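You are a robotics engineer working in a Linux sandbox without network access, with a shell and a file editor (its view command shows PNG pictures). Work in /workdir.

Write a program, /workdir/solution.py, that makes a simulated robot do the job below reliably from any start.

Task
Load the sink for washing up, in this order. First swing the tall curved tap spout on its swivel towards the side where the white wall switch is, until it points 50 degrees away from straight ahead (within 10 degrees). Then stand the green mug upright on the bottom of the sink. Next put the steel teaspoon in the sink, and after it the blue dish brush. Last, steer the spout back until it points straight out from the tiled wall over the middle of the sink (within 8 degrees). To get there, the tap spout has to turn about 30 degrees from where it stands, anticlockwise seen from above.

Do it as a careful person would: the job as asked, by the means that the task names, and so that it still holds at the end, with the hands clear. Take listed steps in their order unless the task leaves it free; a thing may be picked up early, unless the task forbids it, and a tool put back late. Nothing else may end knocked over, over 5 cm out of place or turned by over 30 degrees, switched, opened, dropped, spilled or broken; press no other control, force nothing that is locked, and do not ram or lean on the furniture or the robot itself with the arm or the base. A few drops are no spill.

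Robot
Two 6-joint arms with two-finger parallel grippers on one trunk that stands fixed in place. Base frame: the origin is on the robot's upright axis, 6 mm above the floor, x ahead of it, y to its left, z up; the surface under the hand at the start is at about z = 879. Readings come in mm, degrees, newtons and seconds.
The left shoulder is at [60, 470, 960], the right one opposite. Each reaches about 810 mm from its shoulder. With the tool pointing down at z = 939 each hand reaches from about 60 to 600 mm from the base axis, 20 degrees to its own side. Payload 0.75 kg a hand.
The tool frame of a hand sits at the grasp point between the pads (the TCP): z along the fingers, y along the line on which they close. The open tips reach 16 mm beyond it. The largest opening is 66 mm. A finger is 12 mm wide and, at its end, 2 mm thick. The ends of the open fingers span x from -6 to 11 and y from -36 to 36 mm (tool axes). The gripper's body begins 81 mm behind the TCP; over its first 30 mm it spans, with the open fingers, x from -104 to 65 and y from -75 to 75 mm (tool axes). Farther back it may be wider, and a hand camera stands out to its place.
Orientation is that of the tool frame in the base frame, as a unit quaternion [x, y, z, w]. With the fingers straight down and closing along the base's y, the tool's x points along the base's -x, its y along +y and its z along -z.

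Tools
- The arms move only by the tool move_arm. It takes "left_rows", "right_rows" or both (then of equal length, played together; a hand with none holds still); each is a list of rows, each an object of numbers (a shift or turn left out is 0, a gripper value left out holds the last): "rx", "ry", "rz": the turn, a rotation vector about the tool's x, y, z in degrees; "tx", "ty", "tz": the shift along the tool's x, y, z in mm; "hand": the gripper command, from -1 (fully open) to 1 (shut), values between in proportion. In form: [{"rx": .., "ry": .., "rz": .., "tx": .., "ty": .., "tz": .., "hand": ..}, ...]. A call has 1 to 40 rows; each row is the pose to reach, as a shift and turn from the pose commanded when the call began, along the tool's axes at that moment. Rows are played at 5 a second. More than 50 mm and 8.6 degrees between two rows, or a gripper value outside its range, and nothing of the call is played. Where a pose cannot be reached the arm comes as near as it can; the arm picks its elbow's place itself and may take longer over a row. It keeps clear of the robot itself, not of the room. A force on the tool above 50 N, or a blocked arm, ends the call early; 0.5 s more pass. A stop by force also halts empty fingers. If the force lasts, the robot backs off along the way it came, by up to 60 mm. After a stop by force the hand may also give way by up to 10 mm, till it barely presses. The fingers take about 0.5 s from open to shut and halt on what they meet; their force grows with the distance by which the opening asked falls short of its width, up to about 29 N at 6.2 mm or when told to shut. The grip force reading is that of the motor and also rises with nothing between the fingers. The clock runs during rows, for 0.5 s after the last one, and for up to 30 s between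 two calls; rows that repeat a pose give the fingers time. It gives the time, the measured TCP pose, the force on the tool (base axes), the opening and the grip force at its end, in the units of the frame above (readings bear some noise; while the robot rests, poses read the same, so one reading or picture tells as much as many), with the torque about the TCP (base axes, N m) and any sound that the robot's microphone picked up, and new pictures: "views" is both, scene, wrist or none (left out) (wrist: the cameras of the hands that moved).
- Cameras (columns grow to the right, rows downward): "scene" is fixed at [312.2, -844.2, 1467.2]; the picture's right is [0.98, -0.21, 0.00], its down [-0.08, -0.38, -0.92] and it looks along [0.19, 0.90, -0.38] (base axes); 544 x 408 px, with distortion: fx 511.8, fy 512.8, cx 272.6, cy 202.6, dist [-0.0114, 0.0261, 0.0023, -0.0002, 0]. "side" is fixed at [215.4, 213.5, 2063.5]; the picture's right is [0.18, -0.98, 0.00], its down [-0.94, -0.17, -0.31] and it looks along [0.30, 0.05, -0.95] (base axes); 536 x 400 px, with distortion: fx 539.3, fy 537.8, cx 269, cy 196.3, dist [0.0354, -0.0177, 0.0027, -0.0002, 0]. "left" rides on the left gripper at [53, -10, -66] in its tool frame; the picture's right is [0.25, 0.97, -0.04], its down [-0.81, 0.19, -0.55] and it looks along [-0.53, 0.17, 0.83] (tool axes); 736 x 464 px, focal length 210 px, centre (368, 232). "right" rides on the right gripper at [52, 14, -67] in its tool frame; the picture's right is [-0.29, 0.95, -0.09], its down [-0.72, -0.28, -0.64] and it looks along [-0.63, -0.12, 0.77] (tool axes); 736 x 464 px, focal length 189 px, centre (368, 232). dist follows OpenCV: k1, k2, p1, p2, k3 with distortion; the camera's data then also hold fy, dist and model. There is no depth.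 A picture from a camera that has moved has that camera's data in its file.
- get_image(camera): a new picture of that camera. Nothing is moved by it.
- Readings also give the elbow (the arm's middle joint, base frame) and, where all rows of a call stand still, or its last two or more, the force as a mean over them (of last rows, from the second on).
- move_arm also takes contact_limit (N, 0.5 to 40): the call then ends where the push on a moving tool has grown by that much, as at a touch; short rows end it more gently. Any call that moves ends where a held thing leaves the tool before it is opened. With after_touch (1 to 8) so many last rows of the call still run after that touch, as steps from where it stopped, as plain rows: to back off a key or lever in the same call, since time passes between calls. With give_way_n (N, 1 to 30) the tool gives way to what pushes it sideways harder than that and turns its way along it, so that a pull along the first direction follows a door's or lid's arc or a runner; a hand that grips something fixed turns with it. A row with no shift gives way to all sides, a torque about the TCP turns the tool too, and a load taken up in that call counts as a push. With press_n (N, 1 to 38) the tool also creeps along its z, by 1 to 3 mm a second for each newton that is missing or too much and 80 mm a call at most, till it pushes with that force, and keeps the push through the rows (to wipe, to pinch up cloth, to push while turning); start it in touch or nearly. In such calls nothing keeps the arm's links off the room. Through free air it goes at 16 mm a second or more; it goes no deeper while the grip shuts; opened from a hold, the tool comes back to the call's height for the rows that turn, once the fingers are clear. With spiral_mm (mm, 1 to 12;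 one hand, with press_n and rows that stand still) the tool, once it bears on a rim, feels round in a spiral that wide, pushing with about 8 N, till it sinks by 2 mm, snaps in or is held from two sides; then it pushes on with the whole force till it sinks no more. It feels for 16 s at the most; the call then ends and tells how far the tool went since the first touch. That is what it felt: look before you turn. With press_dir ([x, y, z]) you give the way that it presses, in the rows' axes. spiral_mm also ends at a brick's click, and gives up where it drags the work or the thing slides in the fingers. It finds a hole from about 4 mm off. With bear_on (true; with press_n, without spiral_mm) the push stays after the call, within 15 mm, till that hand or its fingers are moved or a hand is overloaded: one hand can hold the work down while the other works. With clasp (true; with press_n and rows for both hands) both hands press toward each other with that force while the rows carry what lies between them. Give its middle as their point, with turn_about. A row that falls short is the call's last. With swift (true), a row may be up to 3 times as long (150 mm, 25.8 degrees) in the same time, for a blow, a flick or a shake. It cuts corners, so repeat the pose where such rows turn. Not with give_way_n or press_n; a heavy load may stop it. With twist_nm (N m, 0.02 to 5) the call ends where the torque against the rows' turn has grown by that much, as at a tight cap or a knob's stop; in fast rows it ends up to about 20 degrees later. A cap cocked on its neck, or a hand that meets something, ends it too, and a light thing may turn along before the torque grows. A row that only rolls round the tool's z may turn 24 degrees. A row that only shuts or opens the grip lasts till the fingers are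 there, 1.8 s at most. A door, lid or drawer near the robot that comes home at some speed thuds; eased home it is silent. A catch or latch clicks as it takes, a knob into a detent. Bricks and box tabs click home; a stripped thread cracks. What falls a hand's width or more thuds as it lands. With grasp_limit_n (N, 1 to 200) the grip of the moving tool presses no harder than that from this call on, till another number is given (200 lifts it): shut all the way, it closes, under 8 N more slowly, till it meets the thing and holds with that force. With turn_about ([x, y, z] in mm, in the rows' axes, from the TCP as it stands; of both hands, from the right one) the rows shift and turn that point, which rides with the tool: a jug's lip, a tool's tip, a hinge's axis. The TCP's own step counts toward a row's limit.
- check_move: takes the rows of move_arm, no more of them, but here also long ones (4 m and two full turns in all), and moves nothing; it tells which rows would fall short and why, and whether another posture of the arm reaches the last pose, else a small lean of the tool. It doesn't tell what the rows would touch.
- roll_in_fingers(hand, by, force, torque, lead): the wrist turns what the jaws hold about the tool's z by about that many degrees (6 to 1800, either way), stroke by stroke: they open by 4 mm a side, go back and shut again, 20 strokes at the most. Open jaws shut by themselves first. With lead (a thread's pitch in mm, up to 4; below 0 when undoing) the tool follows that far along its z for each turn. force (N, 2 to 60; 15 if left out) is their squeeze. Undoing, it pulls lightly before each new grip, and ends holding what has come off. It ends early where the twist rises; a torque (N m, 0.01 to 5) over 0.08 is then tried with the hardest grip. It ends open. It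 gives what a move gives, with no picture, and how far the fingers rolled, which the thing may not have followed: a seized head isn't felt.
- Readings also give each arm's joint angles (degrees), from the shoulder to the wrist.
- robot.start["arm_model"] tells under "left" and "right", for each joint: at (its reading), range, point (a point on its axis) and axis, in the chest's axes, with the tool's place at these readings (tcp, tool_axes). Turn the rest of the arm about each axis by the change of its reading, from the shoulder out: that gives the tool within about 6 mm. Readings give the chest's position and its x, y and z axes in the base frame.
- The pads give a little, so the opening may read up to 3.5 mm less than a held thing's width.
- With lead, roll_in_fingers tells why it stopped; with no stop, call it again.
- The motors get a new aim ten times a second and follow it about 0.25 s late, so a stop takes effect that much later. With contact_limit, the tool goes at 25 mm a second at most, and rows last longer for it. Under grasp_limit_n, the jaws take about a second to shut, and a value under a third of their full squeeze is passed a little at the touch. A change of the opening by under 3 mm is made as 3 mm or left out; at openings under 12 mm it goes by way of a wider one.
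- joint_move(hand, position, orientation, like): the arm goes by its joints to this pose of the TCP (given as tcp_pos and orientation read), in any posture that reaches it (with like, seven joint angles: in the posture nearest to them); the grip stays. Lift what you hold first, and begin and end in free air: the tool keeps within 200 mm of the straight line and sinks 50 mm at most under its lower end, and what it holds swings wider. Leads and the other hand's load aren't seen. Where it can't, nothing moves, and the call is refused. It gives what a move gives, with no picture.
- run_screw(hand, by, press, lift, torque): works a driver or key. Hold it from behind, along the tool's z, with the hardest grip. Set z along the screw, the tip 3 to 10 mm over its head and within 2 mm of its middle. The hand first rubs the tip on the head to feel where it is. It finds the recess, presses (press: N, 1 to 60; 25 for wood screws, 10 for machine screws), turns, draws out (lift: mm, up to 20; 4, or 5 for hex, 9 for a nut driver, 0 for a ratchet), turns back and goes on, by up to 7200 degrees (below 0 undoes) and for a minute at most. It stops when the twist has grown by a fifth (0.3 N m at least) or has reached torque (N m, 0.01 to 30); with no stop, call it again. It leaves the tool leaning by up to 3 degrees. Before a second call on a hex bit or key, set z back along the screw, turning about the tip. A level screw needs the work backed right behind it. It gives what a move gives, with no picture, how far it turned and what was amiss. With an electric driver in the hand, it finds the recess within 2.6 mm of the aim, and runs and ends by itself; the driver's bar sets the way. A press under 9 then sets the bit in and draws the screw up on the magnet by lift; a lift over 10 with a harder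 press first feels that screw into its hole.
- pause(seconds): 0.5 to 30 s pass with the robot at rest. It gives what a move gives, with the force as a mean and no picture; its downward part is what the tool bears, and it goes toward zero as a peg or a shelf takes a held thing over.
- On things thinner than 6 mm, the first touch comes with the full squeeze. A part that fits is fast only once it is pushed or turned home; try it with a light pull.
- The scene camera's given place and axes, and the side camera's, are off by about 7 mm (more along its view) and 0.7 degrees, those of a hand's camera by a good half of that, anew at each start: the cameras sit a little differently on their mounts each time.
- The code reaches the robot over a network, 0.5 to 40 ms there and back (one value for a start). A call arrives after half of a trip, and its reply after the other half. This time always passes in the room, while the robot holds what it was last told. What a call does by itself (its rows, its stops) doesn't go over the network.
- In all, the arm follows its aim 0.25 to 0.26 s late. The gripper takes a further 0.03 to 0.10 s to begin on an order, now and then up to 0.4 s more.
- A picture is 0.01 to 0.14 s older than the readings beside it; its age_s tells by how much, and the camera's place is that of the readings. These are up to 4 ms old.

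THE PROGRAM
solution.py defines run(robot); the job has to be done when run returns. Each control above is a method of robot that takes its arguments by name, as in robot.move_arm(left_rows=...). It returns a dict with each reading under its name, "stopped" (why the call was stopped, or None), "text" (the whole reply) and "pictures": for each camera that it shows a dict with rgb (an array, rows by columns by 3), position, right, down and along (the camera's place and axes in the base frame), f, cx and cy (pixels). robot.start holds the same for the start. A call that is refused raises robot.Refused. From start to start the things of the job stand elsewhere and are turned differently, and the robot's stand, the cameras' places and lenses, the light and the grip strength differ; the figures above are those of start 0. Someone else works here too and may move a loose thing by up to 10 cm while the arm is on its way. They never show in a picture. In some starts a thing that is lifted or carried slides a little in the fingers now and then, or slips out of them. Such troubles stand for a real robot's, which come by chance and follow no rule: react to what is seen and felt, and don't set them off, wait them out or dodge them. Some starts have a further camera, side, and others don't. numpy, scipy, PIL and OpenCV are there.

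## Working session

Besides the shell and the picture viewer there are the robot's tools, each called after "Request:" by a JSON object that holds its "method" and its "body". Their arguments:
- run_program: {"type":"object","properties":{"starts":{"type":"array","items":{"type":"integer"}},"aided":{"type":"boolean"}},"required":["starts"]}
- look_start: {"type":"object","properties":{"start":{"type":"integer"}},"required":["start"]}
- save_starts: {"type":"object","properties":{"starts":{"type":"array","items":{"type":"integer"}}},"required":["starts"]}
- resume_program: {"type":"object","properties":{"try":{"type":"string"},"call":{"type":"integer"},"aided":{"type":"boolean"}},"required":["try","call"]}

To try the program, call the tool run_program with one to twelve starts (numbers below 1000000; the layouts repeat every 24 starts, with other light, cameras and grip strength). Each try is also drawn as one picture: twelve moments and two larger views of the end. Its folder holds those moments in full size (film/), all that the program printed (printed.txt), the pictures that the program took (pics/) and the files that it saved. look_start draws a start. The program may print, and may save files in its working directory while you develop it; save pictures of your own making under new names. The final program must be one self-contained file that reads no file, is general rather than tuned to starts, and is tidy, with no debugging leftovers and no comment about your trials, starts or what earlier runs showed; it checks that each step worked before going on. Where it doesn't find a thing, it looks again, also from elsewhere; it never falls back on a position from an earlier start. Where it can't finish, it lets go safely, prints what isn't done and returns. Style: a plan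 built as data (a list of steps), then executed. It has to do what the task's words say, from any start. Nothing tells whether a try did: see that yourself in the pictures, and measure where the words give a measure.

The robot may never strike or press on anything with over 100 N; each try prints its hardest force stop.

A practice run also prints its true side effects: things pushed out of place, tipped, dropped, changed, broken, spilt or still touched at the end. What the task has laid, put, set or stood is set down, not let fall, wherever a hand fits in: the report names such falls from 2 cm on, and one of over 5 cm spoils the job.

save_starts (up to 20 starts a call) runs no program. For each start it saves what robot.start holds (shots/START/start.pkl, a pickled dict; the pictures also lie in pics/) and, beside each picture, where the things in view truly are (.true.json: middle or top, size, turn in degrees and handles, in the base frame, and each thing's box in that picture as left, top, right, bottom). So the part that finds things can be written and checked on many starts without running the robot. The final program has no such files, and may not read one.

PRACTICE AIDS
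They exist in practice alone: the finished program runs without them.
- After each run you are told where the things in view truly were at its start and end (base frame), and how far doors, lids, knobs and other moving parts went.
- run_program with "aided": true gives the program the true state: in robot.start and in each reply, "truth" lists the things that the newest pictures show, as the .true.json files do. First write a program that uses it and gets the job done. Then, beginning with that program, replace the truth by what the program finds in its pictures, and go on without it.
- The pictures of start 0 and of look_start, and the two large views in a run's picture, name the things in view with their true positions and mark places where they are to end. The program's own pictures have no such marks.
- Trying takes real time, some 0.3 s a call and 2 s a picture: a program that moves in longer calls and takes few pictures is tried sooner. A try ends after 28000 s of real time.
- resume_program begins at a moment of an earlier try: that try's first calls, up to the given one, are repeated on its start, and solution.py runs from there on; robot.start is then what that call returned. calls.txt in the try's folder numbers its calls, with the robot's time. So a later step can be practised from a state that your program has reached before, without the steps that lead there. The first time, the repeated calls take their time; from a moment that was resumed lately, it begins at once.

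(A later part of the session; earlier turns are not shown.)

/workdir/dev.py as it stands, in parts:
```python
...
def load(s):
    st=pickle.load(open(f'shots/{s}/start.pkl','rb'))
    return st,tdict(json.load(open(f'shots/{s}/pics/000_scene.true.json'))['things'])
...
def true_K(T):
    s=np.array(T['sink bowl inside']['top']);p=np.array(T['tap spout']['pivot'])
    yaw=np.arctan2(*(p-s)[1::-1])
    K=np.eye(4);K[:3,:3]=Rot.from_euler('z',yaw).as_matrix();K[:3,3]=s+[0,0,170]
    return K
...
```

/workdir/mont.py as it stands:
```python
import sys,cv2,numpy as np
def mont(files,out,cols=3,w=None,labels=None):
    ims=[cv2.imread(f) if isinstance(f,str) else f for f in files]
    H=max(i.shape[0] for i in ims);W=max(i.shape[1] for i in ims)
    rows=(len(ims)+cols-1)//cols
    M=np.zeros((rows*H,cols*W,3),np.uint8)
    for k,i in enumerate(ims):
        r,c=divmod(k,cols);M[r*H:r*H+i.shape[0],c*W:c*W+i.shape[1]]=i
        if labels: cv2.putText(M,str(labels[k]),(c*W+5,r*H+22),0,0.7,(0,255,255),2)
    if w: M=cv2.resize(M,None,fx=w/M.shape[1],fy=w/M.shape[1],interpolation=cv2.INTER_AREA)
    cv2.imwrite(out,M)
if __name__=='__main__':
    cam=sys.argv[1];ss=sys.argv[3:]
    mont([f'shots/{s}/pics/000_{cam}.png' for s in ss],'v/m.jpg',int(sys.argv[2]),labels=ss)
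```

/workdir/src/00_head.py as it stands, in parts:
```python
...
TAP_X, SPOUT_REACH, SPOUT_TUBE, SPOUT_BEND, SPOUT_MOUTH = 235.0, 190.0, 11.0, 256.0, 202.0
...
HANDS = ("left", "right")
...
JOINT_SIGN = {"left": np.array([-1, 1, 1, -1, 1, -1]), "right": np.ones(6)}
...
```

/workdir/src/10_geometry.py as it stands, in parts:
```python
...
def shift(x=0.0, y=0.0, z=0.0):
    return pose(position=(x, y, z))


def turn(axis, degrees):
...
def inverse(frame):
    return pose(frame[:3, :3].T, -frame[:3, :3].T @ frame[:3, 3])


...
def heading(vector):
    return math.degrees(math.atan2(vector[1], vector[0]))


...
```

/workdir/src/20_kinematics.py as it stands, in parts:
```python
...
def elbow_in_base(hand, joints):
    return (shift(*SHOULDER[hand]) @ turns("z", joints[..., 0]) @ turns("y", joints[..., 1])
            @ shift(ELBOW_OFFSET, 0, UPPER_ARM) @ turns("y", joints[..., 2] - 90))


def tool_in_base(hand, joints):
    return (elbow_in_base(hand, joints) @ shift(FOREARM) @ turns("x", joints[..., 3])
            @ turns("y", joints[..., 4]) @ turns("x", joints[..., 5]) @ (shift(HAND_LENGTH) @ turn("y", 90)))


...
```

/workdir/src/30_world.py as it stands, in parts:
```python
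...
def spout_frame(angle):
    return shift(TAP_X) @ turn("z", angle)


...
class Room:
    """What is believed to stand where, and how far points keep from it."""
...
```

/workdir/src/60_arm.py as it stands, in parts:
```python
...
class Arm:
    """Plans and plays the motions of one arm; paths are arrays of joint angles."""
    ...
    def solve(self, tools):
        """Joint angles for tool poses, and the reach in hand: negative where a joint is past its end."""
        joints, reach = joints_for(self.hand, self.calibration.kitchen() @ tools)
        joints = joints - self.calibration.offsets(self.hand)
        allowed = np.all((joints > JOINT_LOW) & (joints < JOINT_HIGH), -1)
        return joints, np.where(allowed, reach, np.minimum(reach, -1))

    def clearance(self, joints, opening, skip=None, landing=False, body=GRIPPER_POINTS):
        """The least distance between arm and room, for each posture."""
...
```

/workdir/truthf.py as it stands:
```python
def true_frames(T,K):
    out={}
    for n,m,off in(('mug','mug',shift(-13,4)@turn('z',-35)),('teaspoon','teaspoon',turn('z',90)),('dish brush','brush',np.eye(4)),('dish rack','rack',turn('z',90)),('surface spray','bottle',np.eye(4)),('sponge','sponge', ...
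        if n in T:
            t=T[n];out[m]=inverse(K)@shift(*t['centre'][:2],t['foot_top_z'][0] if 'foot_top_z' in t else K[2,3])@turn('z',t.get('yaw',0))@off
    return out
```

```bash
cd /workdir && cat src/70_planner.py src/80_aided.py src/99_log.py
```

```text
# ---------------------------------------------------------------- choosing grasps and places

Handling = namedtuple("Handling", "opening release thinnest thickest")
HANDLING = {"mug": Handling(50.0, 30.0, 0.6, 12.0), "teaspoon": Handling(32.0, 24.0, 1.0, 16.0),
            "brush": Handling(50.0, 38.0, 6.0, 28.0)}
HOVER, RELAY_COST, DOWN = 65.0, 7.0, turn("y", 180)

# One way to move a thing: the arm, the tool's pose in the thing's frame and the frame it ends in.
Transfer = namedtuple("Transfer", "arm grasp target cost direct")


def grasps_on(name, count=500):
    """Tool poses in the thing's frame, and how little each one is liked."""
    random = np.random.default_rng(0)
    flip = 180.0 * random.integers(2, size=count)
    lean = random.triangular(-30, 12, 50, count)
    leaning = turns("z", flip) @ DOWN @ turns("y", -lean)
    if name == "mug":
        on_rim = turns("z", random.uniform(48, 312, count)) @ shift(MUG_RADIUS - MUG_WALL / 2, 0, MUG_HEIGHT - 16)
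        return on_rim @ turn("z", 90) @ leaning, (lean / 25) ** 2
    middle, span, tip_height, roll_limit = {"teaspoon": (-6, 12, 0, 24), "brush": (-15, 35, 5, 30)}[name]
    along = random.triangular(-1, 0, 1, count)
    roll = random.triangular(-1, 0, 1, count)
    tips = shifts(middle + span * along, 0, tip_height + 6 * np.abs(np.sin(np.radians(lean))))
    grasps = tips @ turns("x", roll_limit * roll) @ leaning @ shift(-1, 0, -FINGER_TIP)
    return grasps, (lean / 30) ** 2 + along ** 2 + 6 * roll ** 2


def pose_costs(arm, name, tools, opening, body=GRIPPER_POINTS):
    """How awkward it is to hold the thing with the tool in each pose; infinite where it cannot be done."""
    joints, reach = arm.solve(tools)
    costs = np.full(len(tools), np.inf)
    able = np.flatnonzero((reach > MIN_REACH) & (np.abs(joints[:, 3]) < 40) & (np.abs(joints[:, 5]) < 155))
    able = able[arm.solve(shift(z=25) @ tools[able])[1] > MIN_REACH - 1]
    able = able[arm.solve(shift(z=-12) @ tools[able])[1] > MIN_REACH - 1]
    if len(able):
        joints, reach = joints[able], reach[able]
        clear = arm.clearance(joints, opening, name, True, body)
        cost = ((np.maximum(34 - clear, 0) / 12) ** 2 + (np.maximum(24 - reach, 0) / 18) ** 2
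                + (joints[:, 3] / 30) ** 2 + (joints[:, 5] / 140) ** 2)
        costs[able] = np.where(clear > MIN_CLEARANCE, cost, np.inf)
    return costs


def pick_costs(arm, name, frames, grasps):
    return pose_costs(arm, name, frames @ grasps, HANDLING[name].opening)


def standing_costs(room, name, frames):
    """How cramped the thing would be in each frame."""
    clear = room.distance(spread(frames, shape_points(name)), name, True).min(-1)
    return np.where(clear > 14, (np.maximum(34 - clear, 0) / 14) ** 2, np.inf)


def sink_transfers(arms, room, name, count=40000, keep=70):
    """Varied ways to put the thing on the sink's floor; those that are not direct need a relay first."""
    random = np.random.default_rng(1)
    transfers = []
    for arm in [arm for arm in arms if arm.load and arm.load.name == name] or arms:
        if arm.load and arm.load.name == name:
            grasps, liking, picking = arm.load.grasp[None], np.zeros(1), np.zeros(1)
        else:
            grasps, liking = grasps_on(name)
            picking = pick_costs(arm, name, room.frames[name], grasps) if name in room.frames else liking + np.inf
        direct = picking < RELAY_COST
        getting = liking + np.minimum(picking, RELAY_COST)
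        odds = np.exp(-liking / 4) * np.where(direct, len(direct) / max(direct.sum(), 1), 1)
        which = random.choice(len(grasps), count, p=odds / odds.sum())
        x, y = (random.uniform(25 - half, half - 25, count) for half in BOWL_FLOOR)
        targets = shifts(x, y, -BOWL_DEPTH) @ turns("z", random.uniform(0, 360, count))
        tools = targets @ grasps[which]
        rough = pose_costs(arm, name, tools, HANDLING[name].release, GRIPPER_CORNERS)
        able = np.flatnonzero(np.isfinite(rough))
        if not len(able):
            continue
        from_drain = norm(spread(targets[able], shape_points(name))[..., :2] - (DRAIN_X, 0), axis=-1).min(-1)
        on_drain = np.clip((DRAIN_RADIUS + 12 - from_drain) / 12, 0, 1) * (2 if name == "brush" else 30)
        base = getting[which[able]] + standing_costs(room, name, targets[able]) + on_drain
        order = np.argsort(base + rough[able])
        cells = np.c_[targets[able, :2, 3] // 35, np.rint(targets[able, :2, 0] * (0.7 if name == "mug" else 1.2))]
        best = order[np.sort(np.unique(cells[order], axis=0, return_index=True)[1])]
        best = best[np.isfinite(base[best])]
        best = best[np.unique((np.linspace(0, 1, keep) ** 2 * (len(best) - 1)).astype(int))] if len(best) > keep else best
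        costs = base[best] + pose_costs(arm, name, tools[able[best]], HANDLING[name].release)
        transfers += [Transfer(arm, grasps[which[i]], targets[i], cost, direct[which[i]])
                      for i, cost in zip(able[best], costs) if np.isfinite(cost)]
    return transfers


def crowding(name, transfers, later_name, later_transfers):
    """For each pair, how much the first thing would be in the way of setting down the later one."""
    fingers = np.vstack(both_fingers(FINGER_BLADE, HANDLING[later_name].release)
                        + both_fingers(FINGER_ROOT, HANDLING[later_name].release))
    points = np.array([np.vstack([apply(later.target @ later.grasp, np.vstack([GRIPPER_POINTS, fingers])),
                                  apply(later.target, shape_points(later_name))]) for later in later_transfers])
    clear = np.array([shape_distance(name, first.target, points).min(-1) for first in transfers])
    return np.where(clear > 16, (np.maximum(45 - clear, 0) / 14) ** 2, 40.0)


def choose_sink_transfer(arms, room, name, later_names):
    """The best way into the sink that also leaves room for the things that follow."""
    names = [name] + list(later_names)
    choices = [(each, sink_transfers(arms, room, each)) for each in names]
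    if not choices[0][1]:
        raise Setback(f"no place in the sink can be reached with the {name}")
    choices = [choice for choice in choices if choice[1]]
    grid = np.ix_(*[range(len(transfers)) for _, transfers in choices])
    total = 0.0
    for i, (each, transfers) in enumerate(choices):
        total = total + np.array([transfer.cost for transfer in transfers])[grid[i]]
        for j in range(i + 1, len(choices)):
            total = total + crowding(each, transfers, *choices[j])[grid[i], grid[j]]
    return choices[0][1][np.unravel_index(total.argmin(), total.shape)[0]]


def counter_frames(room, name, count=6000):
    """Free places on the bare counter, clear of its front edge and of the sink's rim, with their costs."""
    random = np.random.default_rng(2)
    x = np.where(random.random(count) < 0.6, random.uniform(-275, -260, count), random.uniform(-270, 50, count))
    frames = shifts(x, random.uniform(-480, 480, count)) @ turns("z", random.uniform(0, 360, count))
    points = spread(frames, ring(MUG_RADIUS - 6, 0, 12) if name == "mug" else shape_points(name))
    off_rim = outline_distance(points, ((RIM_FRONT + RIM_BACK) / 2, 0), ((RIM_BACK - RIM_FRONT) / 2, RIM_SIDE), 15)
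    margin = np.minimum(off_rim, points[..., 0] - COUNTER_FRONT).min(-1)
    costs = standing_costs(room, name, frames) + (np.maximum(25 - margin, 0) / 15) ** 2
    free = (margin > 9) & np.isfinite(costs)
    return frames[free], costs[free]


def choose_relay(arms, room, name, onward):
    """A move to a place on the counter from which the onward transfer can take the thing."""
    frames, costs = counter_frames(room, name)
    costs = costs + 2 * pick_costs(onward.arm, name, frames, onward.grasp)
    best = np.argsort(costs)[:120]
    frames, costs = frames[best], costs[best]
    grasps, liking = grasps_on(name)
    relays = []
    for arm in arms:
        picking = liking + pick_costs(arm, name, room.frames[name], grasps)
        for i in np.argsort(picking)[:80]:
            if np.isfinite(picking[i]):
                total = picking[i] + costs + pose_costs(arm, name, frames @ grasps[i], HANDLING[name].release)
                relays.append(Transfer(arm, grasps[i], frames[total.argmin()], total.min(), True))
    relays = [relay for relay in relays if np.isfinite(relay.cost)]
    if not relays:
        raise Setback(f"the {name} cannot be brought within reach of the sink")
    return min(relays, key=lambda relay: relay.cost)


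def viewpoint(arm, point, used=(), count=600):
    """A tool pose whose camera has a steep, close view of the point, unlike those used; and its cost."""
    random = np.random.default_rng(3)
    lean, swing, roll, distance = random.uniform((0, -40, -100, 200), (55, 40, 100, 480), (count, 4)).T
    facing = turns("z", heading(point - arm.shoulder()) + swing) @ turns("y", 180 - lean) @ turns("z", roll)
    tools = shift(*point) @ facing @ shifts(0.2 * distance - 50, 0, 68 - 0.98 * distance)
    joints, reach = arm.solve(tools)
    costs = (distance / 280) ** 2 + (lean / 45) ** 2 + (roll / 200) ** 2
    for tool in used:
        costs += 3 * np.exp(-(norm(tools[:, :3, 3] - tool[:3, 3], axis=1) / 110) ** 2)
        costs += np.maximum(tools[:, :3, 0] @ tool[:3, 0], 0) ** 2
    able = (reach > 2 * MIN_REACH) & (tools[:, 2, 3] > 140)
    if able.any():
        able[able] = arm.clearance(joints[able], WIDE_OPEN) > 40
    costs[~able] = np.inf
    return tools[costs.argmin()], costs.min()


def spout_arc(grip, first, last):
    """The tool poses that carry a grip on the spout from one angle to another."""
    return shift(TAP_X) @ turns("z", np.linspace(first, last, int(abs(last - first) / 2) + 2)) @ grip


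def choose_spout_grip(arms, first, last):
    """An arm, and a grip on the spout's hanging end that it can keep through the whole swing."""
    options = []
    for arm in arms:
        for askew in range(-70, 71, 10):
            for dip in (10, 20, 30):
                grip = shift(-SPOUT_REACH, 0, SPOUT_MOUTH + 36) @ turn("z", askew) @ turn("y", 90 + dip) @ shift(z=8)
                arc = spout_arc(grip, first, last)
                joints, reach = arm.solve(np.vstack([[arc[0] @ shift(z=-HOVER), arc[-1] @ shift(z=-HOVER)], arc]))
                if reach.min() > MIN_REACH and arm.clearance(joints, WIDE_OPEN, "spout").min() > 25:
                    cost = ((askew / 30) ** 2 + (max(40 - reach.min(), 0) / 25) ** 2 + ((dip - 20) / 30) ** 2
                            + (np.abs(joints[:, 3]).max() / 80) ** 2 + (max(30 - joints[:, 4].min(), 0) / 12) ** 2)
                    options.append((cost, arm, grip))
    if not options:
        raise Setback("the spout is out of reach")
    return min(options, key=lambda option: option[0])[1:]


exec(open('/workdir/truthf.py').read())
np.set_printoptions(precision=1,suppress=True,linewidth=200)
class Job:
    def __init__(self, robot):
        self.link, self.room = Link(robot), Room()
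        views = [View(c, p, self.link) for c, p in robot.start["pictures"].items()]
        self.fixed = [v.camera for v in views if v.camera not in HANDS]
        self.calibration = find_kitchen(views)
        self.arms = [Arm(h, self.link, self.calibration, self.room) for h in HANDS]
        self.truth(True)
    def truth(self,first=False):
        T={t['name']:t for t in self.link.robot.truth if not(t['name']=='mug' and t['centre'][2]>1350)}
        s=np.array(T['sink bowl inside']['top']);p=np.array(T['tap spout']['pivot'])
        K=shift(*(s+[0,0,170]))@turn('z',heading(p-s));self.T=T
        F=true_frames(T,K);F['spout']=spout_frame(T['tap spout']['now'])
        for a in self.arms:
            if a.load: F.pop(a.load.name)
        self.room.frames.update(F)
    def say(self,tag,arm,name=None):
        self.truth();t=self.T.get({'brush':'dish brush'}.get(name,name),{})
        print(f"{self.link.reading['t']:.0f} {tag} {arm.hand} tcp",arm.tool()[:3,3],'err',step_between(arm.tool(arm.aim),arm.tool()),'w',arm.width(),'F',self.link.reading[arm.hand+'_force'],t.get('now',''),t.get('tilt',''),t.get('foot_top_z',''))
    def look(self, *cameras):
        views = [View(c, self.link.picture(c), self.link) for c in cameras]
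        for view in views: self.calibration.absorb(view)
        self.truth()
        return views
    def prepare(self):
        for arm in self.arms: arm.park()
        self.look(*self.fixed)
        for arm, spots in zip(self.arms, (((-120, 400, 0), (30, 430, 0)), ((-120, -400, 0),))):
            used=[]
            for spot in spots:
                used.append(viewpoint(arm, np.array(spot), used)[0]); arm.travel(used[-1]); self.look(arm.hand)
            arm.park()
    def swing(self, goal):
        angle = self.T['tap spout']['now']
        arm, grip = choose_spout_grip(self.arms, angle, goal)
        arm.open_to(66)
        arm.travel(spout_frame(angle) @ grip @ shift(z=-HOVER)); arm.settle(); self.look(arm.hand); print(arm.aim)
        arm.slide(spout_frame(angle) @ grip); self.say('at',arm,'tap spout')
        arm.open_to(0); self.say('shut',arm,'tap spout')
        arm.play(arm.solve(spout_arc(grip, angle, goal))[0], 8); self.look(arm.hand); self.say('swung',arm,'tap spout')
        arm.open_to(66); self.say('open',arm,'tap spout')
        arm.slide(arm.tool(arm.aim) @ shift(z=-HOVER)); self.look(arm.hand,*self.fixed); self.say('back',arm,'tap spout')
        arm.park(); self.look(*self.fixed)
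    def touch(self,arm,tool,name):
        arm.slide(shift(z=8)@tool,8); self.say('z+8',arm,name)
        for dz in(4,0,-4,-8):
            arm.slide(shift(z=dz)@tool,8); self.say(f'z{dz}',arm,name)
        arm.slide(shift(z=-3)@tool,8); self.say(f'z-3',arm,name)
    def load(self, name, later):
        for k in range(3):
            t = choose_sink_transfer(self.arms, self.room, name, later); direct = t.direct
            if not direct: t = choose_relay(self.arms, self.room, name, t)
            arm = t.arm; arm.open_to(66)
            arm.travel(arm.within_reach(self.room.frames[name] @ t.grasp @ shift(z=-HOVER))); arm.settle(); self.look(arm.hand); self.say('hover',arm,name)
            arm.open_to(HANDLING[name].opening)
            g = self.room.frames[name] @ t.grasp
            if name == 'teaspoon': arm.slide(shift(z=20)@g); self.look(arm.hand); self.touch(arm,g,name)
            else: arm.slide(g,10); self.look(arm.hand); self.say('down',arm,name)
            arm.open_to(0); self.say('shut',arm,name)
            arm.load = Load(name, t.grasp, arm.width()); del self.room.frames[name]
            arm.slide(shift(z=25)@g,8); self.look(arm.hand); self.say('lift',arm,name)
            p = t.target @ t.grasp
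            arm.travel(shift(z=25)@p); self.say('over',arm,name); arm.settle(); self.look(arm.hand); self.say('over',arm,name)
            self.touch(arm,p,name); self.look(arm.hand)
            arm.open_to(HANDLING[name].release); arm.load=None; self.look(arm.hand); self.say('open',arm,name)
            arm.slide(shift(z=55)@p,10); arm.trim*=0; arm.open_to(66); self.look(arm.hand); self.say('up',arm,name);print('  placed',step_between(t.target,self.room.frames[name]))
            arm.park(); self.look(*self.fixed)
            if direct: break
def run(robot):
    job = Job(robot); job.prepare(); job.swing(50)
    job.load('mug',['teaspoon','brush']); job.load('teaspoon',['brush']); job.load('brush',[]); job.swing(0)

_run = run
class _Rec:
    def __init__(s, robot):
        s.r, s.start, s.Refused, s.log = robot, robot.start, robot.Refused, [('start', {}, robot.start)]
        s.truth = robot.start.get('truth')
    def __getattr__(s, n):
        def f(**k):
            r = getattr(s.r, n)(**k); s.log.append((n, k, r)); s.truth = r.get('truth') or s.truth
            for line in r['text'].split('\n'):
                if n!='get_image' and not line.startswith(('t:','left','right','chest')): print('   >>', len(s.log)-1, line[:220])
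            return r
        return f
def run(robot):
    import pickle
    rec = _Rec(robot)
    try: _run(rec)
    finally: pickle.dump(rec.log, open('log.pkl', 'wb'))
```

```bash
cd /workdir && cat dev.py truthf.py showlog.py plan_test.py; cat runs/005_start2/printed.txt | head -80; ls runs; cat shots/0/pics/*scene*.true.json | head -c 3500
```

```text
import pickle,json,numpy as np,cv2,os,glob
from scipy.spatial.transform import Rotation as Rot
from mont import mont
np.set_printoptions(precision=1,suppress=True,linewidth=160)
def load(s):
    st=pickle.load(open(f'shots/{s}/start.pkl','rb'))
    return st,tdict(json.load(open(f'shots/{s}/pics/000_scene.true.json'))['things'])
def tdict(L):
    T={}
    for t in L:
        if t['name']=='mug' and t['centre'][2]>1350: continue
        T[t['name']]=t
    return T
def true_K(T):
    s=np.array(T['sink bowl inside']['top']);p=np.array(T['tap spout']['pivot'])
    yaw=np.arctan2(*(p-s)[1::-1])
    K=np.eye(4);K[:3,:3]=Rot.from_euler('z',yaw).as_matrix();K[:3,3]=s+[0,0,170]
    return K
def proj(c,P):
    Q=(P-c['position'])@np.array([c['right'],c['down'],c['along']]).T
    x,y=Q[...,0]/Q[...,2],Q[...,1]/Q[...,2]
    if 'dist' in c:
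        k1,k2,p1,p2,k3=c['dist'];r=x*x+y*y;g=1+k1*r+k2*r*r+k3*r**3
        x,y=x*g+2*p1*x*y+p2*(r+2*x*x),y*g+p1*(r+2*y*y)+2*p2*x*y
    return np.stack([c['cx']+c['f']*x,c['cy']+c.get('fy',c['f'])*y],-1)
def ap(T,P): return np.asarray(P)@T[:3,:3].T+T[:3,3]
def sample(c,P):
    uv=proj(c,P).astype(np.float32)-0.5
    return cv2.remap(np.ascontiguousarray(c['rgb'][...,::-1]),uv[...,0],uv[...,1],cv2.INTER_CUBIC)
def true_frames(T,K):
    out={}
    for n,m,off in(('mug','mug',shift(-13,4)@turn('z',-35)),('teaspoon','teaspoon',turn('z',90)),('dish brush','brush',np.eye(4)),('dish rack','rack',turn('z',90)),('surface spray','bottle',np.eye(4)),('sponge','sponge',np.eye(4))):
        if n in T:
            t=T[n];out[m]=inverse(K)@shift(*t['centre'][:2],t['foot_top_z'][0] if 'foot_top_z' in t else K[2,3])@turn('z',t.get('yaw',0))@off
    return out
from dev import *
import sys
log=pickle.load(open(f'runs/{sys.argv[1]}/log.pkl','rb'))
sel=[(i,c,p) for i,(n,k,r) in enumerate(log) for c,p in r.get('pictures',{}).items()]
if len(sys.argv)==2: print([(i,c) for i,c,p in sel])
else:
    sel=[s for s in sel if eval(sys.argv[2],dict(i=s[0],c=s[1],w=s[1] in('left','right')))]
    mont([p['rgb'][...,::-1] for i,c,p in sel],'v/m.jpg',int(sys.argv[3]),w=int(sys.argv[4]) if len(sys.argv)>4 else None,labels=[f'{i}{c}' for i,c,p in sel])
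from dev import *
import time,sys
for f in('00_head','10_geometry','20_kinematics','30_world','60_arm','70_planner'):exec(open(f'src/{f}.py').read())
exec(open('truthf.py').read())
class Cal:
    def __init__(s,K):s.K=K
    def kitchen(s):return s.K
    def offsets(s,h):return np.zeros(6)
    def tool(s,h,q):return inverse(s.K)@tool_in_base(h,q)
    def elbow(s,h,q):return inverse(s.K)@elbow_in_base(h,q)
class Lk:
    def __init__(s,r):s.reading=r
    def joints(s,h):return np.delete(s.reading[h+'_joint angles'],2)*JOINT_SIGN[h]
def d(t):
    tool=t.target@t.grasp;q,r=t.arm.solve(tool)
    return f"{t.arm.hand[0]}({t.target[0,3]:.0f},{t.target[1,3]:.0f}) lean{math.degrees(math.acos(-tool[2,2])):.0f}/{math.degrees(math.asin(tool[2,1])):.0f} c{t.cost:.1f}"
for s in map(int,sys.argv[1:]):
    st,T=load(s);K=true_K(T);room=Room();room.frames.update(true_frames(T,K));room.frames['spout']=spout_frame(50)
    arms=[Arm(h,Lk(st),Cal(K),room) for h in HANDS];names=['mug','teaspoon','brush'];t0=time.time();o=f'{s}: '
    for i,n in enumerate(names):
        try:
            for k in range(3):
                t=choose_sink_transfer(arms,room,n,names[i+1:]);dr=t.direct
                if not dr: t=choose_relay(arms,room,n,t)
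                a=t.arm;a.aim=a.rest_posture();g=room.frames[n]@t.grasp;a.route(a.solve(a.within_reach(g@shift(z=-HOVER)))[0])
                del room.frames[n];a.load=Load(n,t.grasp,5);a.aim=a.solve(shift(z=25)@g)[0]
                try:a.route(a.solve(shift(z=25)@t.target@t.grasp)[0])
                finally:a.load=None
                room.frames[n]=t.target;o+=d(t)+(' | ' if dr else ' > ')
                if dr:break
        except Setback as e:o+=f'FAIL {e} | '
    print(o,round(time.time()-t0))
[ 51.2  25.1  65.2 -55.9  34.7  60.8]
35 at right tcp [ 62.8 -61.5 235.2] err [-0.7  0.9 -0.   0.  -0.2  0. ] w 66.0 F [-18.4, -21.2, -6.7] 20.0  
36 shut right tcp [ 63.4 -61.4 236.4] err [-0.1  1.   1.2  0.2 -0.3 -0.1] w 19.1 F [-7.0, -7.8, 0.5] 20.0  
40 swung right tcp [ 117.1 -139.3  236.4] err [-1.1  1.6  1.8  0.2  0.  -0.4] w 19.1 F [-20.6, -8.0, -0.9] 49.6  
43 open right tcp [ 117.3 -139.7  235.1] err [-0.9  1.3  0.6  0.2  0.2 -0.2] w 66.0 F [1.5, 0.4, 0.1] 49.7  
44 back right tcp [  80.8 -186.6  246.4] err [  1.7   1.5 -10.1  -0.6   0.5  -0.1] w 66.0 F [22.4, 10.0, 4.3] 49.7  
56 hover left tcp [-171.7  296.6  139.4] err [-0.7 -1.6 -1.3  0.   0.3 -0.1] w 66.0 F [-10.4, 6.0, -4.6]  0 [880.0, 972.0]
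59 down left tcp [-164.1  300.8   74.5] err [-0.1  0.1 -1.4 -0.   0.4  0.3] w 49.9 F [1.7, -1.5, 6.8]  0 [880.0, 972.0]
60 shut left tcp [-163.2  301.6   73.2] err [ 0.8  0.9 -2.7  0.   0.1 -0. ] w 4.4 F [-3.2, -0.3, 2.8]  0 [880.0, 972.0]
62 lift left tcp [-164.5  301.8   98.7] err [-0.6  1.  -2.4  0.1  0.6 -0.2] w 4.1 F [1.6, -0.7, -12.1]  1 [903.0, 998.0]
69 over left tcp [ 45.6 116.3 -69.9] err [-1.6 -1.1 -0.9 -0.1 -0.  -0.6] w 3.9 F [-25.1, 13.5, -0.2]  2 [723.0, 819.0]
69 over left tcp [ 45.7 116.1 -68.9] err [-1.6 -1.1 -0.9 -0.1 -0.  -0.6] w 3.9 F [-25.1, 13.5, -0.2]  2 [723.0, 819.0]
70 z+8 left tcp [ 46.1 116.  -84.5] err [-1.2 -1.5  1.5 -0.2 -0.2 -0.5] w 3.7 F [5.9, -4.5, 5.0]  2 [709.0, 804.0]
71 z4 left tcp [ 47.1 115.5 -85.4] err [-0.2 -2.   4.6 -0.3 -0.5 -0.4] w 3.7 F [-8.3, 5.2, 6.1]  1 [709.0, 803.0]
72 z0 left tcp [ 48.6 114.6 -85.2] err [ 1.3 -2.8  8.8 -0.5 -0.9 -0.4] w 3.7 F [5.6, -3.5, 7.1]  1 [710.0, 803.0]
74 z-4 left tcp [ 49.2 114.3 -86.1] err [ 2.  -3.2 11.9 -0.6 -1.1 -0.4] w 3.7 F [5.7, -3.3, 14.1]  1 [710.0, 803.0]
75 z-8 left tcp [ 50.1 113.8 -86. ] err [ 2.9 -3.7 16.  -0.8 -1.4 -0.4] w 3.7 F [6.5, -2.9, 14.0]  1 [710.0, 803.0]
76 z-3 left tcp [ 48.4 114.7 -85.7] err [ 1.2 -2.7 11.3 -0.5 -0.8 -0.3] w 3.7 F [7.1, -3.8, 0.9]  1 [709.0, 803.0]
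77 open left tcp [ 48.3 114.7 -85.9] err [ 1.2 -2.7 11.3 -0.5 -0.8 -0.3] w 29.7 F [-5.4, 2.9, -1.8]  0 [710.0, 802.0]
80 up left tcp [ 45.9 116.  -41.6] err [-0.7 -1.1 -2.1  0.3  0.3 -0.1] w 65.8 F [3.9, -3.2, -5.8]  0 [710.0, 802.0]
  placed [-1.5 -2.5  0.   0.   0.   5.1]
92 hover left tcp [ -2.5 407.6  81.9] err [-0.2  0.9  1.1 -0.  -0.2 -0.1] w 65.8 F [-16.6, -0.7, -2.7]  0 [880.0, 887.0]
96 z+8 left tcp [  1.9 396.5  25.6] err [-0.6 -1.3  1.  -0.  -0.1 -0.4] w 31.7 F [2.3, -0.5, 5.3]  0 [880.0, 887.0]
98 z4 left tcp [  3.3 396.6  21.1] err [ 0.8 -1.2  0.5  0.  -0.2 -0.4] w 31.7 F [3.2, 0.2, 6.5]  0 [880.0, 887.0]
99 z0 left tcp [  2.7 396.5  16.3] err [ 0.2 -1.3 -0.3 -0.  -0.1 -0.3] w 31.7 F [3.0, 0.3, 5.9]  0 [880.0, 887.0]
100 z-4 left tcp [  2.6 396.6  13.2] err [ 0.1 -1.2  0.7  0.  -0.1 -0.3] w 31.7 F [2.7, 0.1, 6.0]  0 [880.0, 887.0]
101 z-8 left tcp [  3.7 396.9  13.4] err [ 1.2 -0.9  4.8 -0.1 -0.4 -0.4] w 32.2 F [7.3, 0.8, 15.3]  0 [880.0, 887.0]
102 z-3 left tcp [  3.5 396.8  14.7] err [ 1.  -1.   1.1  0.1 -0.2 -0.3] w 31.7 F [-5.1, 0.7, -7.0]  0 [880.0, 887.0]
103 shut left tcp [  3.7 396.8  15.2] err [ 1.2 -1.   1.6  0.1 -0.2 -0.4] w 7.4 F [6.4, 0.4, 0.9]  1 [880.0, 887.0]
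105 lift left tcp [  1.4 396.3  39.3] err [-1.1 -1.5 -2.3 -0.1  0.3  0. ] w 7.4 F [0.1, 0.2, -8.8]  1 [903.0, 911.0]
115 over left tcp [ -59.5   65.2 -127.3] err [-2.1 -1.4  1.2  0.2  0.4 -0.1] w 7.4 F [-13.0, 11.6, 4.1]  1 [738.0, 745.0]
116 over left tcp [ -56.9   65.1 -128.6] err [ 0.5 -1.5 -0.2 -0.1 -0.3 -0.1] w 7.4 F [-6.0, 3.9, 3.3]  0 [736.0, 744.0]
117 z+8 left tcp [ -52.4   62.3 -140.2] err [ 4.9 -4.3  5.2 -1.  -1.2  0. ] w 7.4 F [3.8, -3.7, 3.9]  2 [723.0, 734.0]
118 z4 left tcp [ -52.    61.9 -143.3] err [ 5.4 -4.7  6.1 -1.2 -1.4  0. ] w 7.4 F [3.5, -3.3, 5.3]  2 [719.0, 731.0]
120 z0 left tcp [ -52.5   62.3 -148.3] err [ 4.9 -4.3  5.1 -1.1 -1.3 -0. ] w 7.4 F [-0.1, -1.3, 4.0]  2 [715.0, 726.0]
121 z-4 left tcp [ -54.2   63.8 -154.6] err [ 3.2 -2.8  2.9 -0.8 -0.9 -0.1] w 7.4 F [-9.5, 8.4, 5.1]  1 [710.0, 720.0]
122 z-8 left tcp [ -54.1   63.8 -156.1] err [ 3.2 -2.9  5.4 -0.8 -0.9 -0.1] w 7.4 F [-20.4, 17.4, 8.1]  0 [710.0, 717.0]
123 z-3 left tcp [ -55.8   64.8 -155.4] err [ 1.6 -1.9  1.1 -0.5 -0.5 -0.1] w 7.4 F [22.3, -20.0, -5.9]  0 [710.0, 717.0]
124 open left tcp [ -56.1   66.  -156.2] err [ 1.3 -0.6  0.2 -0.2 -0.5 -0.1] w 24.4 F [18.4, -15.4, -6.8]  0 [710.0, 717.0]
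127 up left tcp [ -57.6   67.3 -103. ] err [-0.1  0.8 -4.4  0.2 -0.  -0.2] w 66.0 F [11.9, -10.0, -7.0]  0 [710.0, 717.0]
  placed [ 4.  -5.1  0.   0.   0.   0.5]
137 hover right tcp [-166.6 -373.7   83.8] err [-0.2  1.6 -1.4  0.1  0.2 -0.3] w 66.0 F [1.4, 0.8, 6.4]  0 [880.0, 919.0]
140 down right tcp [-149.9 -377.1   22.4] err [ 0.3  0.   0.5  0.2  0.1 -0. ] w 49.9 F [1.2, 1.8, 6.9]  0 [880.0, 919.0]
141 shut right tcp [-150.  -377.2   21.8] err [ 0.2 -0.  -0.2  0.3  0.2 -0.3] w 20.9 F [-1.7, -1.5, 4.5]  0 [880.0, 919.0]
143 lift right tcp [-149.9 -377.7   46.5] err [ 0.2 -0.6 -0.5  0.  -0.   0.2] w 20.9 F [2.0, 0.7, -11.7]  1 [904.0, 944.0]
149 over right tcp [ -19.7  -97.3 -122.2] err [-2.4  1.4  0.6 -0.   0.4  0.1] w 20.7 F [-11.0, -11.0, 5.3]  1 [736.0, 779.0]
150 over right tcp [ -17.3 -100.  -124.2] err [ 0.1 -1.2 -1.4 -0.3  0.2 -0.4] w 20.7 F [-17.7, -17.8, 4.2]  1 [734.0, 777.0]
152 z+8 right tcp [ -15.2  -97.6 -137. ] err [ 2.1  1.1  2.8  0.3 -0.4 -0.2] w 20.7 F [-18.9, -17.6, 5.2]  0 [723.0, 763.0]
153 z4 right tcp [ -15.1  -97.5 -141.1] err [ 2.2  1.3  2.8  0.3 -0.4 -0.2] w 20.7 F [-18.7, -19.6, 5.3]  0 [719.0, 759.0]
154 z0 right tcp [ -14.3  -96.6 -143.9] err [ 3.   2.1  4.   0.5 -0.6 -0.1] w 20.7 F [-10.7, -9.1, 5.0]  1 [717.0, 757.0]
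155 z-4 right tcp [ -14.7  -96.8 -147.4] err [ 2.7  1.9  4.5  0.6 -0.6 -0.1] w 20.7 F [-14.5, -13.6, 5.2]  1 [713.0, 753.0]
156 z-8 right tcp [ -14.3  -96.5 -150.5] err [ 3.   2.2  5.4  0.6 -0.6 -0.1] w 20.7 F [-13.6, -12.5, 6.2]  1 [710.0, 749.0]
158 z-3 right tcp [ -15.7  -97.8 -151.4] err [ 1.7  0.9 -0.5  0.2 -0.3  0.1] w 20.7 F [20.6, 20.0, -8.5]  0 [710.0, 749.0]
158 open right tcp [ -16.9  -99.  -152.6] err [ 0.4 -0.3 -1.7  0.  -0.  -0.3] w 37.5 F [20.2, 19.6, -8.2]  0 [710.0, 749.0]
162 up right tcp [-15.2 -99.5 -94.9] err [ 1.3 -0.9 -2.9 -0.1 -0.1  0.4] w 65.5 F [24.3, 24.1, -7.5]  0 [710.0, 749.0]
  placed [ 3.3  1.9  0.   0.   0.  -0.2]
Traceback (most recent call last):
  File "solution.py", line 973, in run
    try: _run(rec)
         ~~~~^^^^^
  File "solution.py", line 956, in run
    job.load('mug',['teaspoon','brush']); job.load('teaspoon',['brush']); job.load('brush',[]); job.swing(0)
                                                                                                ~~~~~~~~~^^^
  File "solution.py", line 920, in swing
    arm, grip = choose_spout_grip(self.arms, angle, goal)
                ~~~~~~~~~~~~~~~~~^^^^^^^^^^^^^^^^^^^^^^^^
  File "solution.py", line 880, in choose_spout_grip
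    raise Setback("the spout is out of reach")
<run_path>.Setback: the spout is out of reach
003_start0
004_start0
004_start19
004_start2
004_start7
005_start2
{"time_s": 0.0, "things": [{"name": "tap spout", "centre": [732.0, 227.0, 1151.0], "handles": [[627.0, 189.0, 1115.0]], "moves": "turns", "axis": [0.0, 0.0, 1.0], "pivot": [805.0, 253.0, 972.0], "now": 20.0, "shut_open": [0.0, 60.0], "box": [307, 101, 383, 211]}, {"name": "mug", "centre": [397.0, 636.0, 925.0], "size": [108.0, 90.0, 92.0], "yaw": 106.0, "tilt": 0, "foot_top_z": [879.0, 971.0], "handles": [[420.0, 689.0, 932.0]], "box": [186, 166, 210, 190]}, {"name": "sink bowl inside", "top": [570.0, 254.0, 709.0], "size": [436.0, 346.0], "yaw": -90.0}, {"name": "teaspoon", "centre": [601.0, 611.0, 883.0], "size": [28.0, 135.0, 7.0], "yaw": -33.0, "tilt": 0, "foot_top_z": [879.0, 886.0], "box": [254, 186, 273, 203]}, {"name": "dish brush", "centre": [472.0, -98.0, 899.0], "size": [250.0, 50.0, 39.0], "yaw": -148.0, "tilt": 0, "foot_top_z": [879.0, 918.0], "handles": [[527.0, -63.0, 892.0]], "box": [215, 308, 321, 376]}, {"name": "dish rack", "centre": [562.0, -470.0, 942.0], "size": [420.0, 320.0, 125.0], "yaw": -90.0, "tilt": 0, "foot_top_z": [879.0, 1004.0], "box": [252, 321, 541, 411]}]}
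```

View /workdir/start0/pics/000_scene.png

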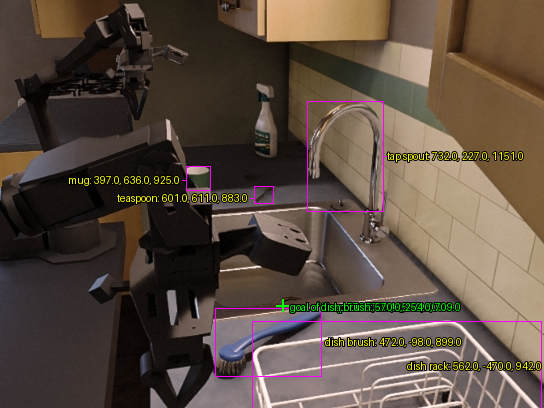

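View /workdir/runs/005_start2/film.png

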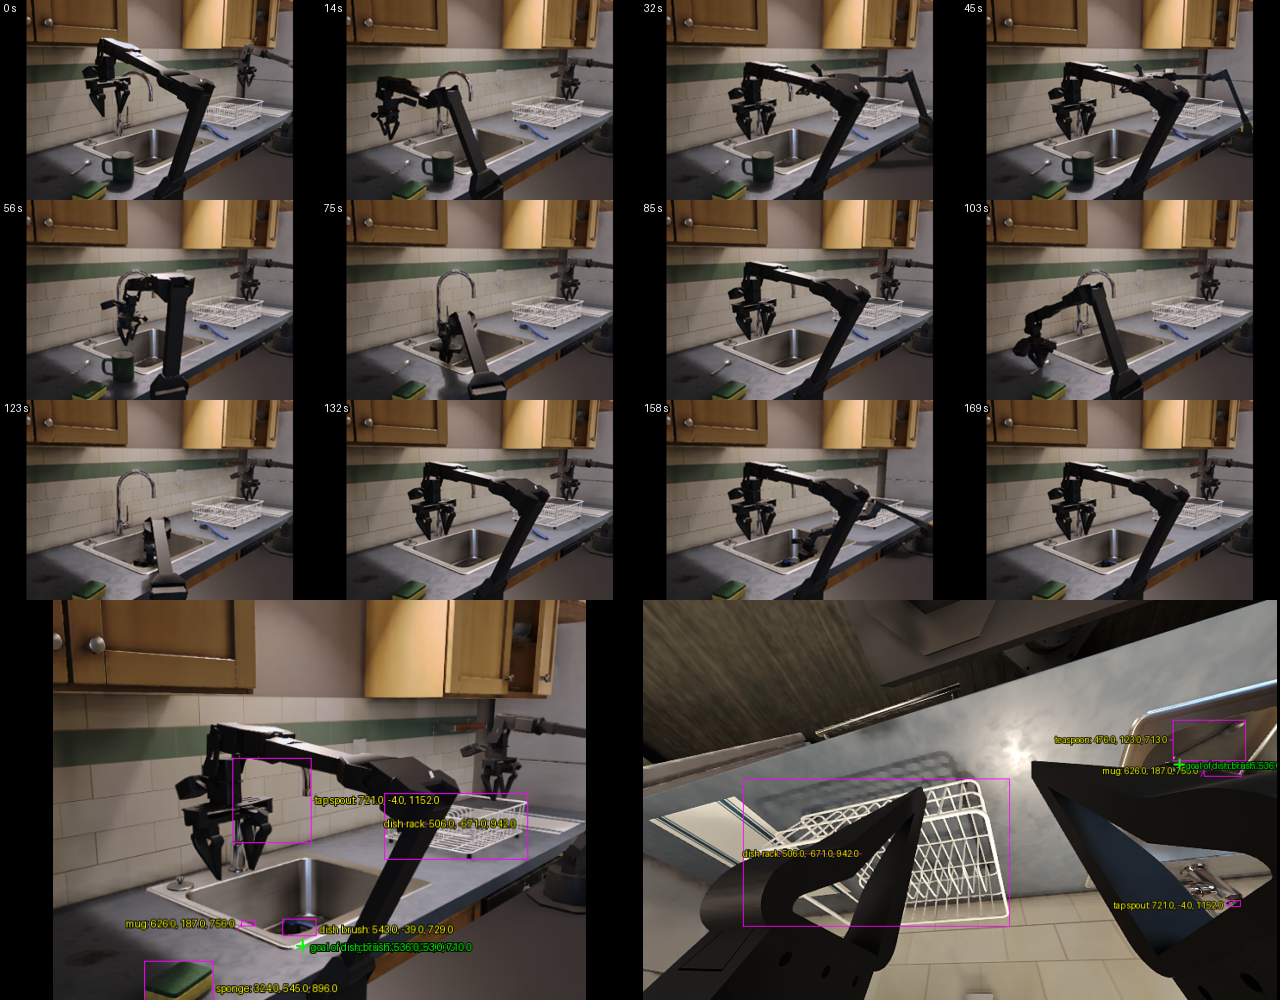

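```bash
cd /workdir && cat > fake.py <<'E'
from dev import *
import time,sys
for f in sorted(glob.glob('src/[0-7]*.py')):exec(open(f).read())
exec(open('truthf.py').read())
class Cal:
    def __init__(s,K):s.K=K
    def kitchen(s):return s.K
    def offsets(s,h):return np.zeros(6)
    def tool(s,h,q):return inverse(s.K)@tool_in_base(h,q)
    def elbow(s,h,q):return inverse(s.K)@elbow_in_base(h,q)
class Lk:
    def __init__(s,r):s.reading=r
    def joints(s,h):return np.delete(s.reading[h+'_joint angles'],2)*JOINT_SIGN[h]
E
cat > sp_test.py <<'E'
from fake import *
L=sorted(range(24),key=lambda s:true_K(load(s)[1])[1,3])
for s in L:
    st,T=load(s);K=true_K(T);room=Room();room.frames.update(true_frames(T,K));room.frames['spout']=spout_frame(50)
    arms=[Arm(h,Lk(st),Cal(K),room) for h in HANDS]
    o=f'{s:2d} {K[:3,3]} {heading(K[:2,0]):4.0f} '
    for arm in arms:
        o+=' | '
        for ang in (0,20,35,50):
            ok=[]
            for askew in range(-90,91,10):
                for dip in (10,20,30):
                    g=spout_frame(ang)@shift(-SPOUT_REACH, 0, SPOUT_MOUTH + 36) @ turn("z", askew) @ turn("y", 90 + dip) @ shift(z=8)
                    j,r=arm.solve(np.array([g,g@shift(z=-50)]))
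                    if r.min()>4 and arm.clearance(j,66,'spout').min()>25: ok.append(askew)
            o+=f'{min(ok):3d}..{max(ok):3d} ' if ok else '   --    '
    print(o)
E
python sp_test.py
```

```text
22 [ 552. -233.  890.]    0  |    --       --       --       --     | -40.. 90 -70.. 70 -90.. 50 -90.. 20 
 9 [ 608. -226.  885.]    6  |    --       --       --       --     | -40.. 70 -60.. 50 -80.. 20 -90..-10 
 4 [ 643. -199.  883.]   -5  |    --       --       --       --     | -10.. 70 -40.. 50 -60.. 30 -70..  0 
23 [ 606. -197.  894.]   -6  |    --       --       --       --     | -20.. 80 -50.. 60 -70.. 40 -80.. 20 
 1 [ 603. -172.  885.]   -7  |    --       --       --       --     | -20.. 80 -50.. 60 -70.. 40 -80.. 20 
 8 [ 563. -166.  895.]   -1  |    --       --       --       --     | -30.. 90 -60.. 70 -80.. 50 -90.. 20 
13 [ 561. -157.  885.]   -3  |    --       --       --       --     | -30.. 90 -60.. 70 -80.. 50 -90.. 30 
12 [ 616. -136.  878.]    7  |    --       --       --       --     | -20.. 60 -50.. 40 -60.. 20 -70..-10 
10 [ 611. -124.  877.]   -1  |    --       --       --       --     | -10.. 70 -40.. 50 -60.. 30 -70.. 10 
 5 [ 589. -118.  876.]   -4  |    --       --       --       --     | -10.. 80 -40.. 60 -60.. 40 -80.. 20 
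17 [ 585. -118.  890.]   -1  |    --       --       --       --     | -10.. 80 -40.. 60 -60.. 40 -80.. 20 
 7 [ 590. -116.  875.]   -4  |    --       --       --       --     | -10.. 80 -40.. 60 -60.. 40 -80.. 20 
20 [ 561. -114.  884.]   -5  |    --       --       --       --     | -10.. 90 -50.. 70 -70.. 50 -80.. 30 
15 [ 544. -111.  877.]    1  |    --       --       --       --     | -20.. 90 -50.. 70 -70.. 50 -90.. 20 
11 [583. -95. 892.]    1  |    --       --       --       --     | -10.. 70 -40.. 60 -60.. 40 -70.. 10 
 6 [573. -80. 882.]    5  |    --       --       --       --     | -10.. 70 -40.. 50 -60.. 30 -70.. 10 
19 [589. -71. 884.]    0  |    --       --       --       --     |   0.. 70 -30.. 50 -50.. 30 -70.. 10 
21 [542. -70. 875.]   -2  |    --       --       --       --     | -10.. 90 -40.. 70 -70.. 50 -80.. 30 
 2 [536.  53. 880.]    1  | -90.. 10 -90..-30    --       --     |  30.. 60 -10.. 50 -40.. 40 -50.. 20 
 0 [570. 254. 879.]   -0  | -90.. 50 -90.. 10 -90..-20 -90..-50  |    --       --       --       --    
18 [534. 272. 876.]    3  | -90.. 50 -90.. 20 -90..-10 -90..-40  |    --       --       --       --    
 3 [604. 346. 879.]    7  | -80.. 50 -90.. 10 -90..-20 -90..-50  |    --       --       --       --    
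16 [563. 353. 882.]    3  | -90.. 60 -90.. 30 -90..  0 -90..-30  |    --       --       --       --    
14 [537. 406. 892.]    5  | -90.. 70 -90.. 40 -90.. 10 -90..-20  |    --       --       --       --    
```

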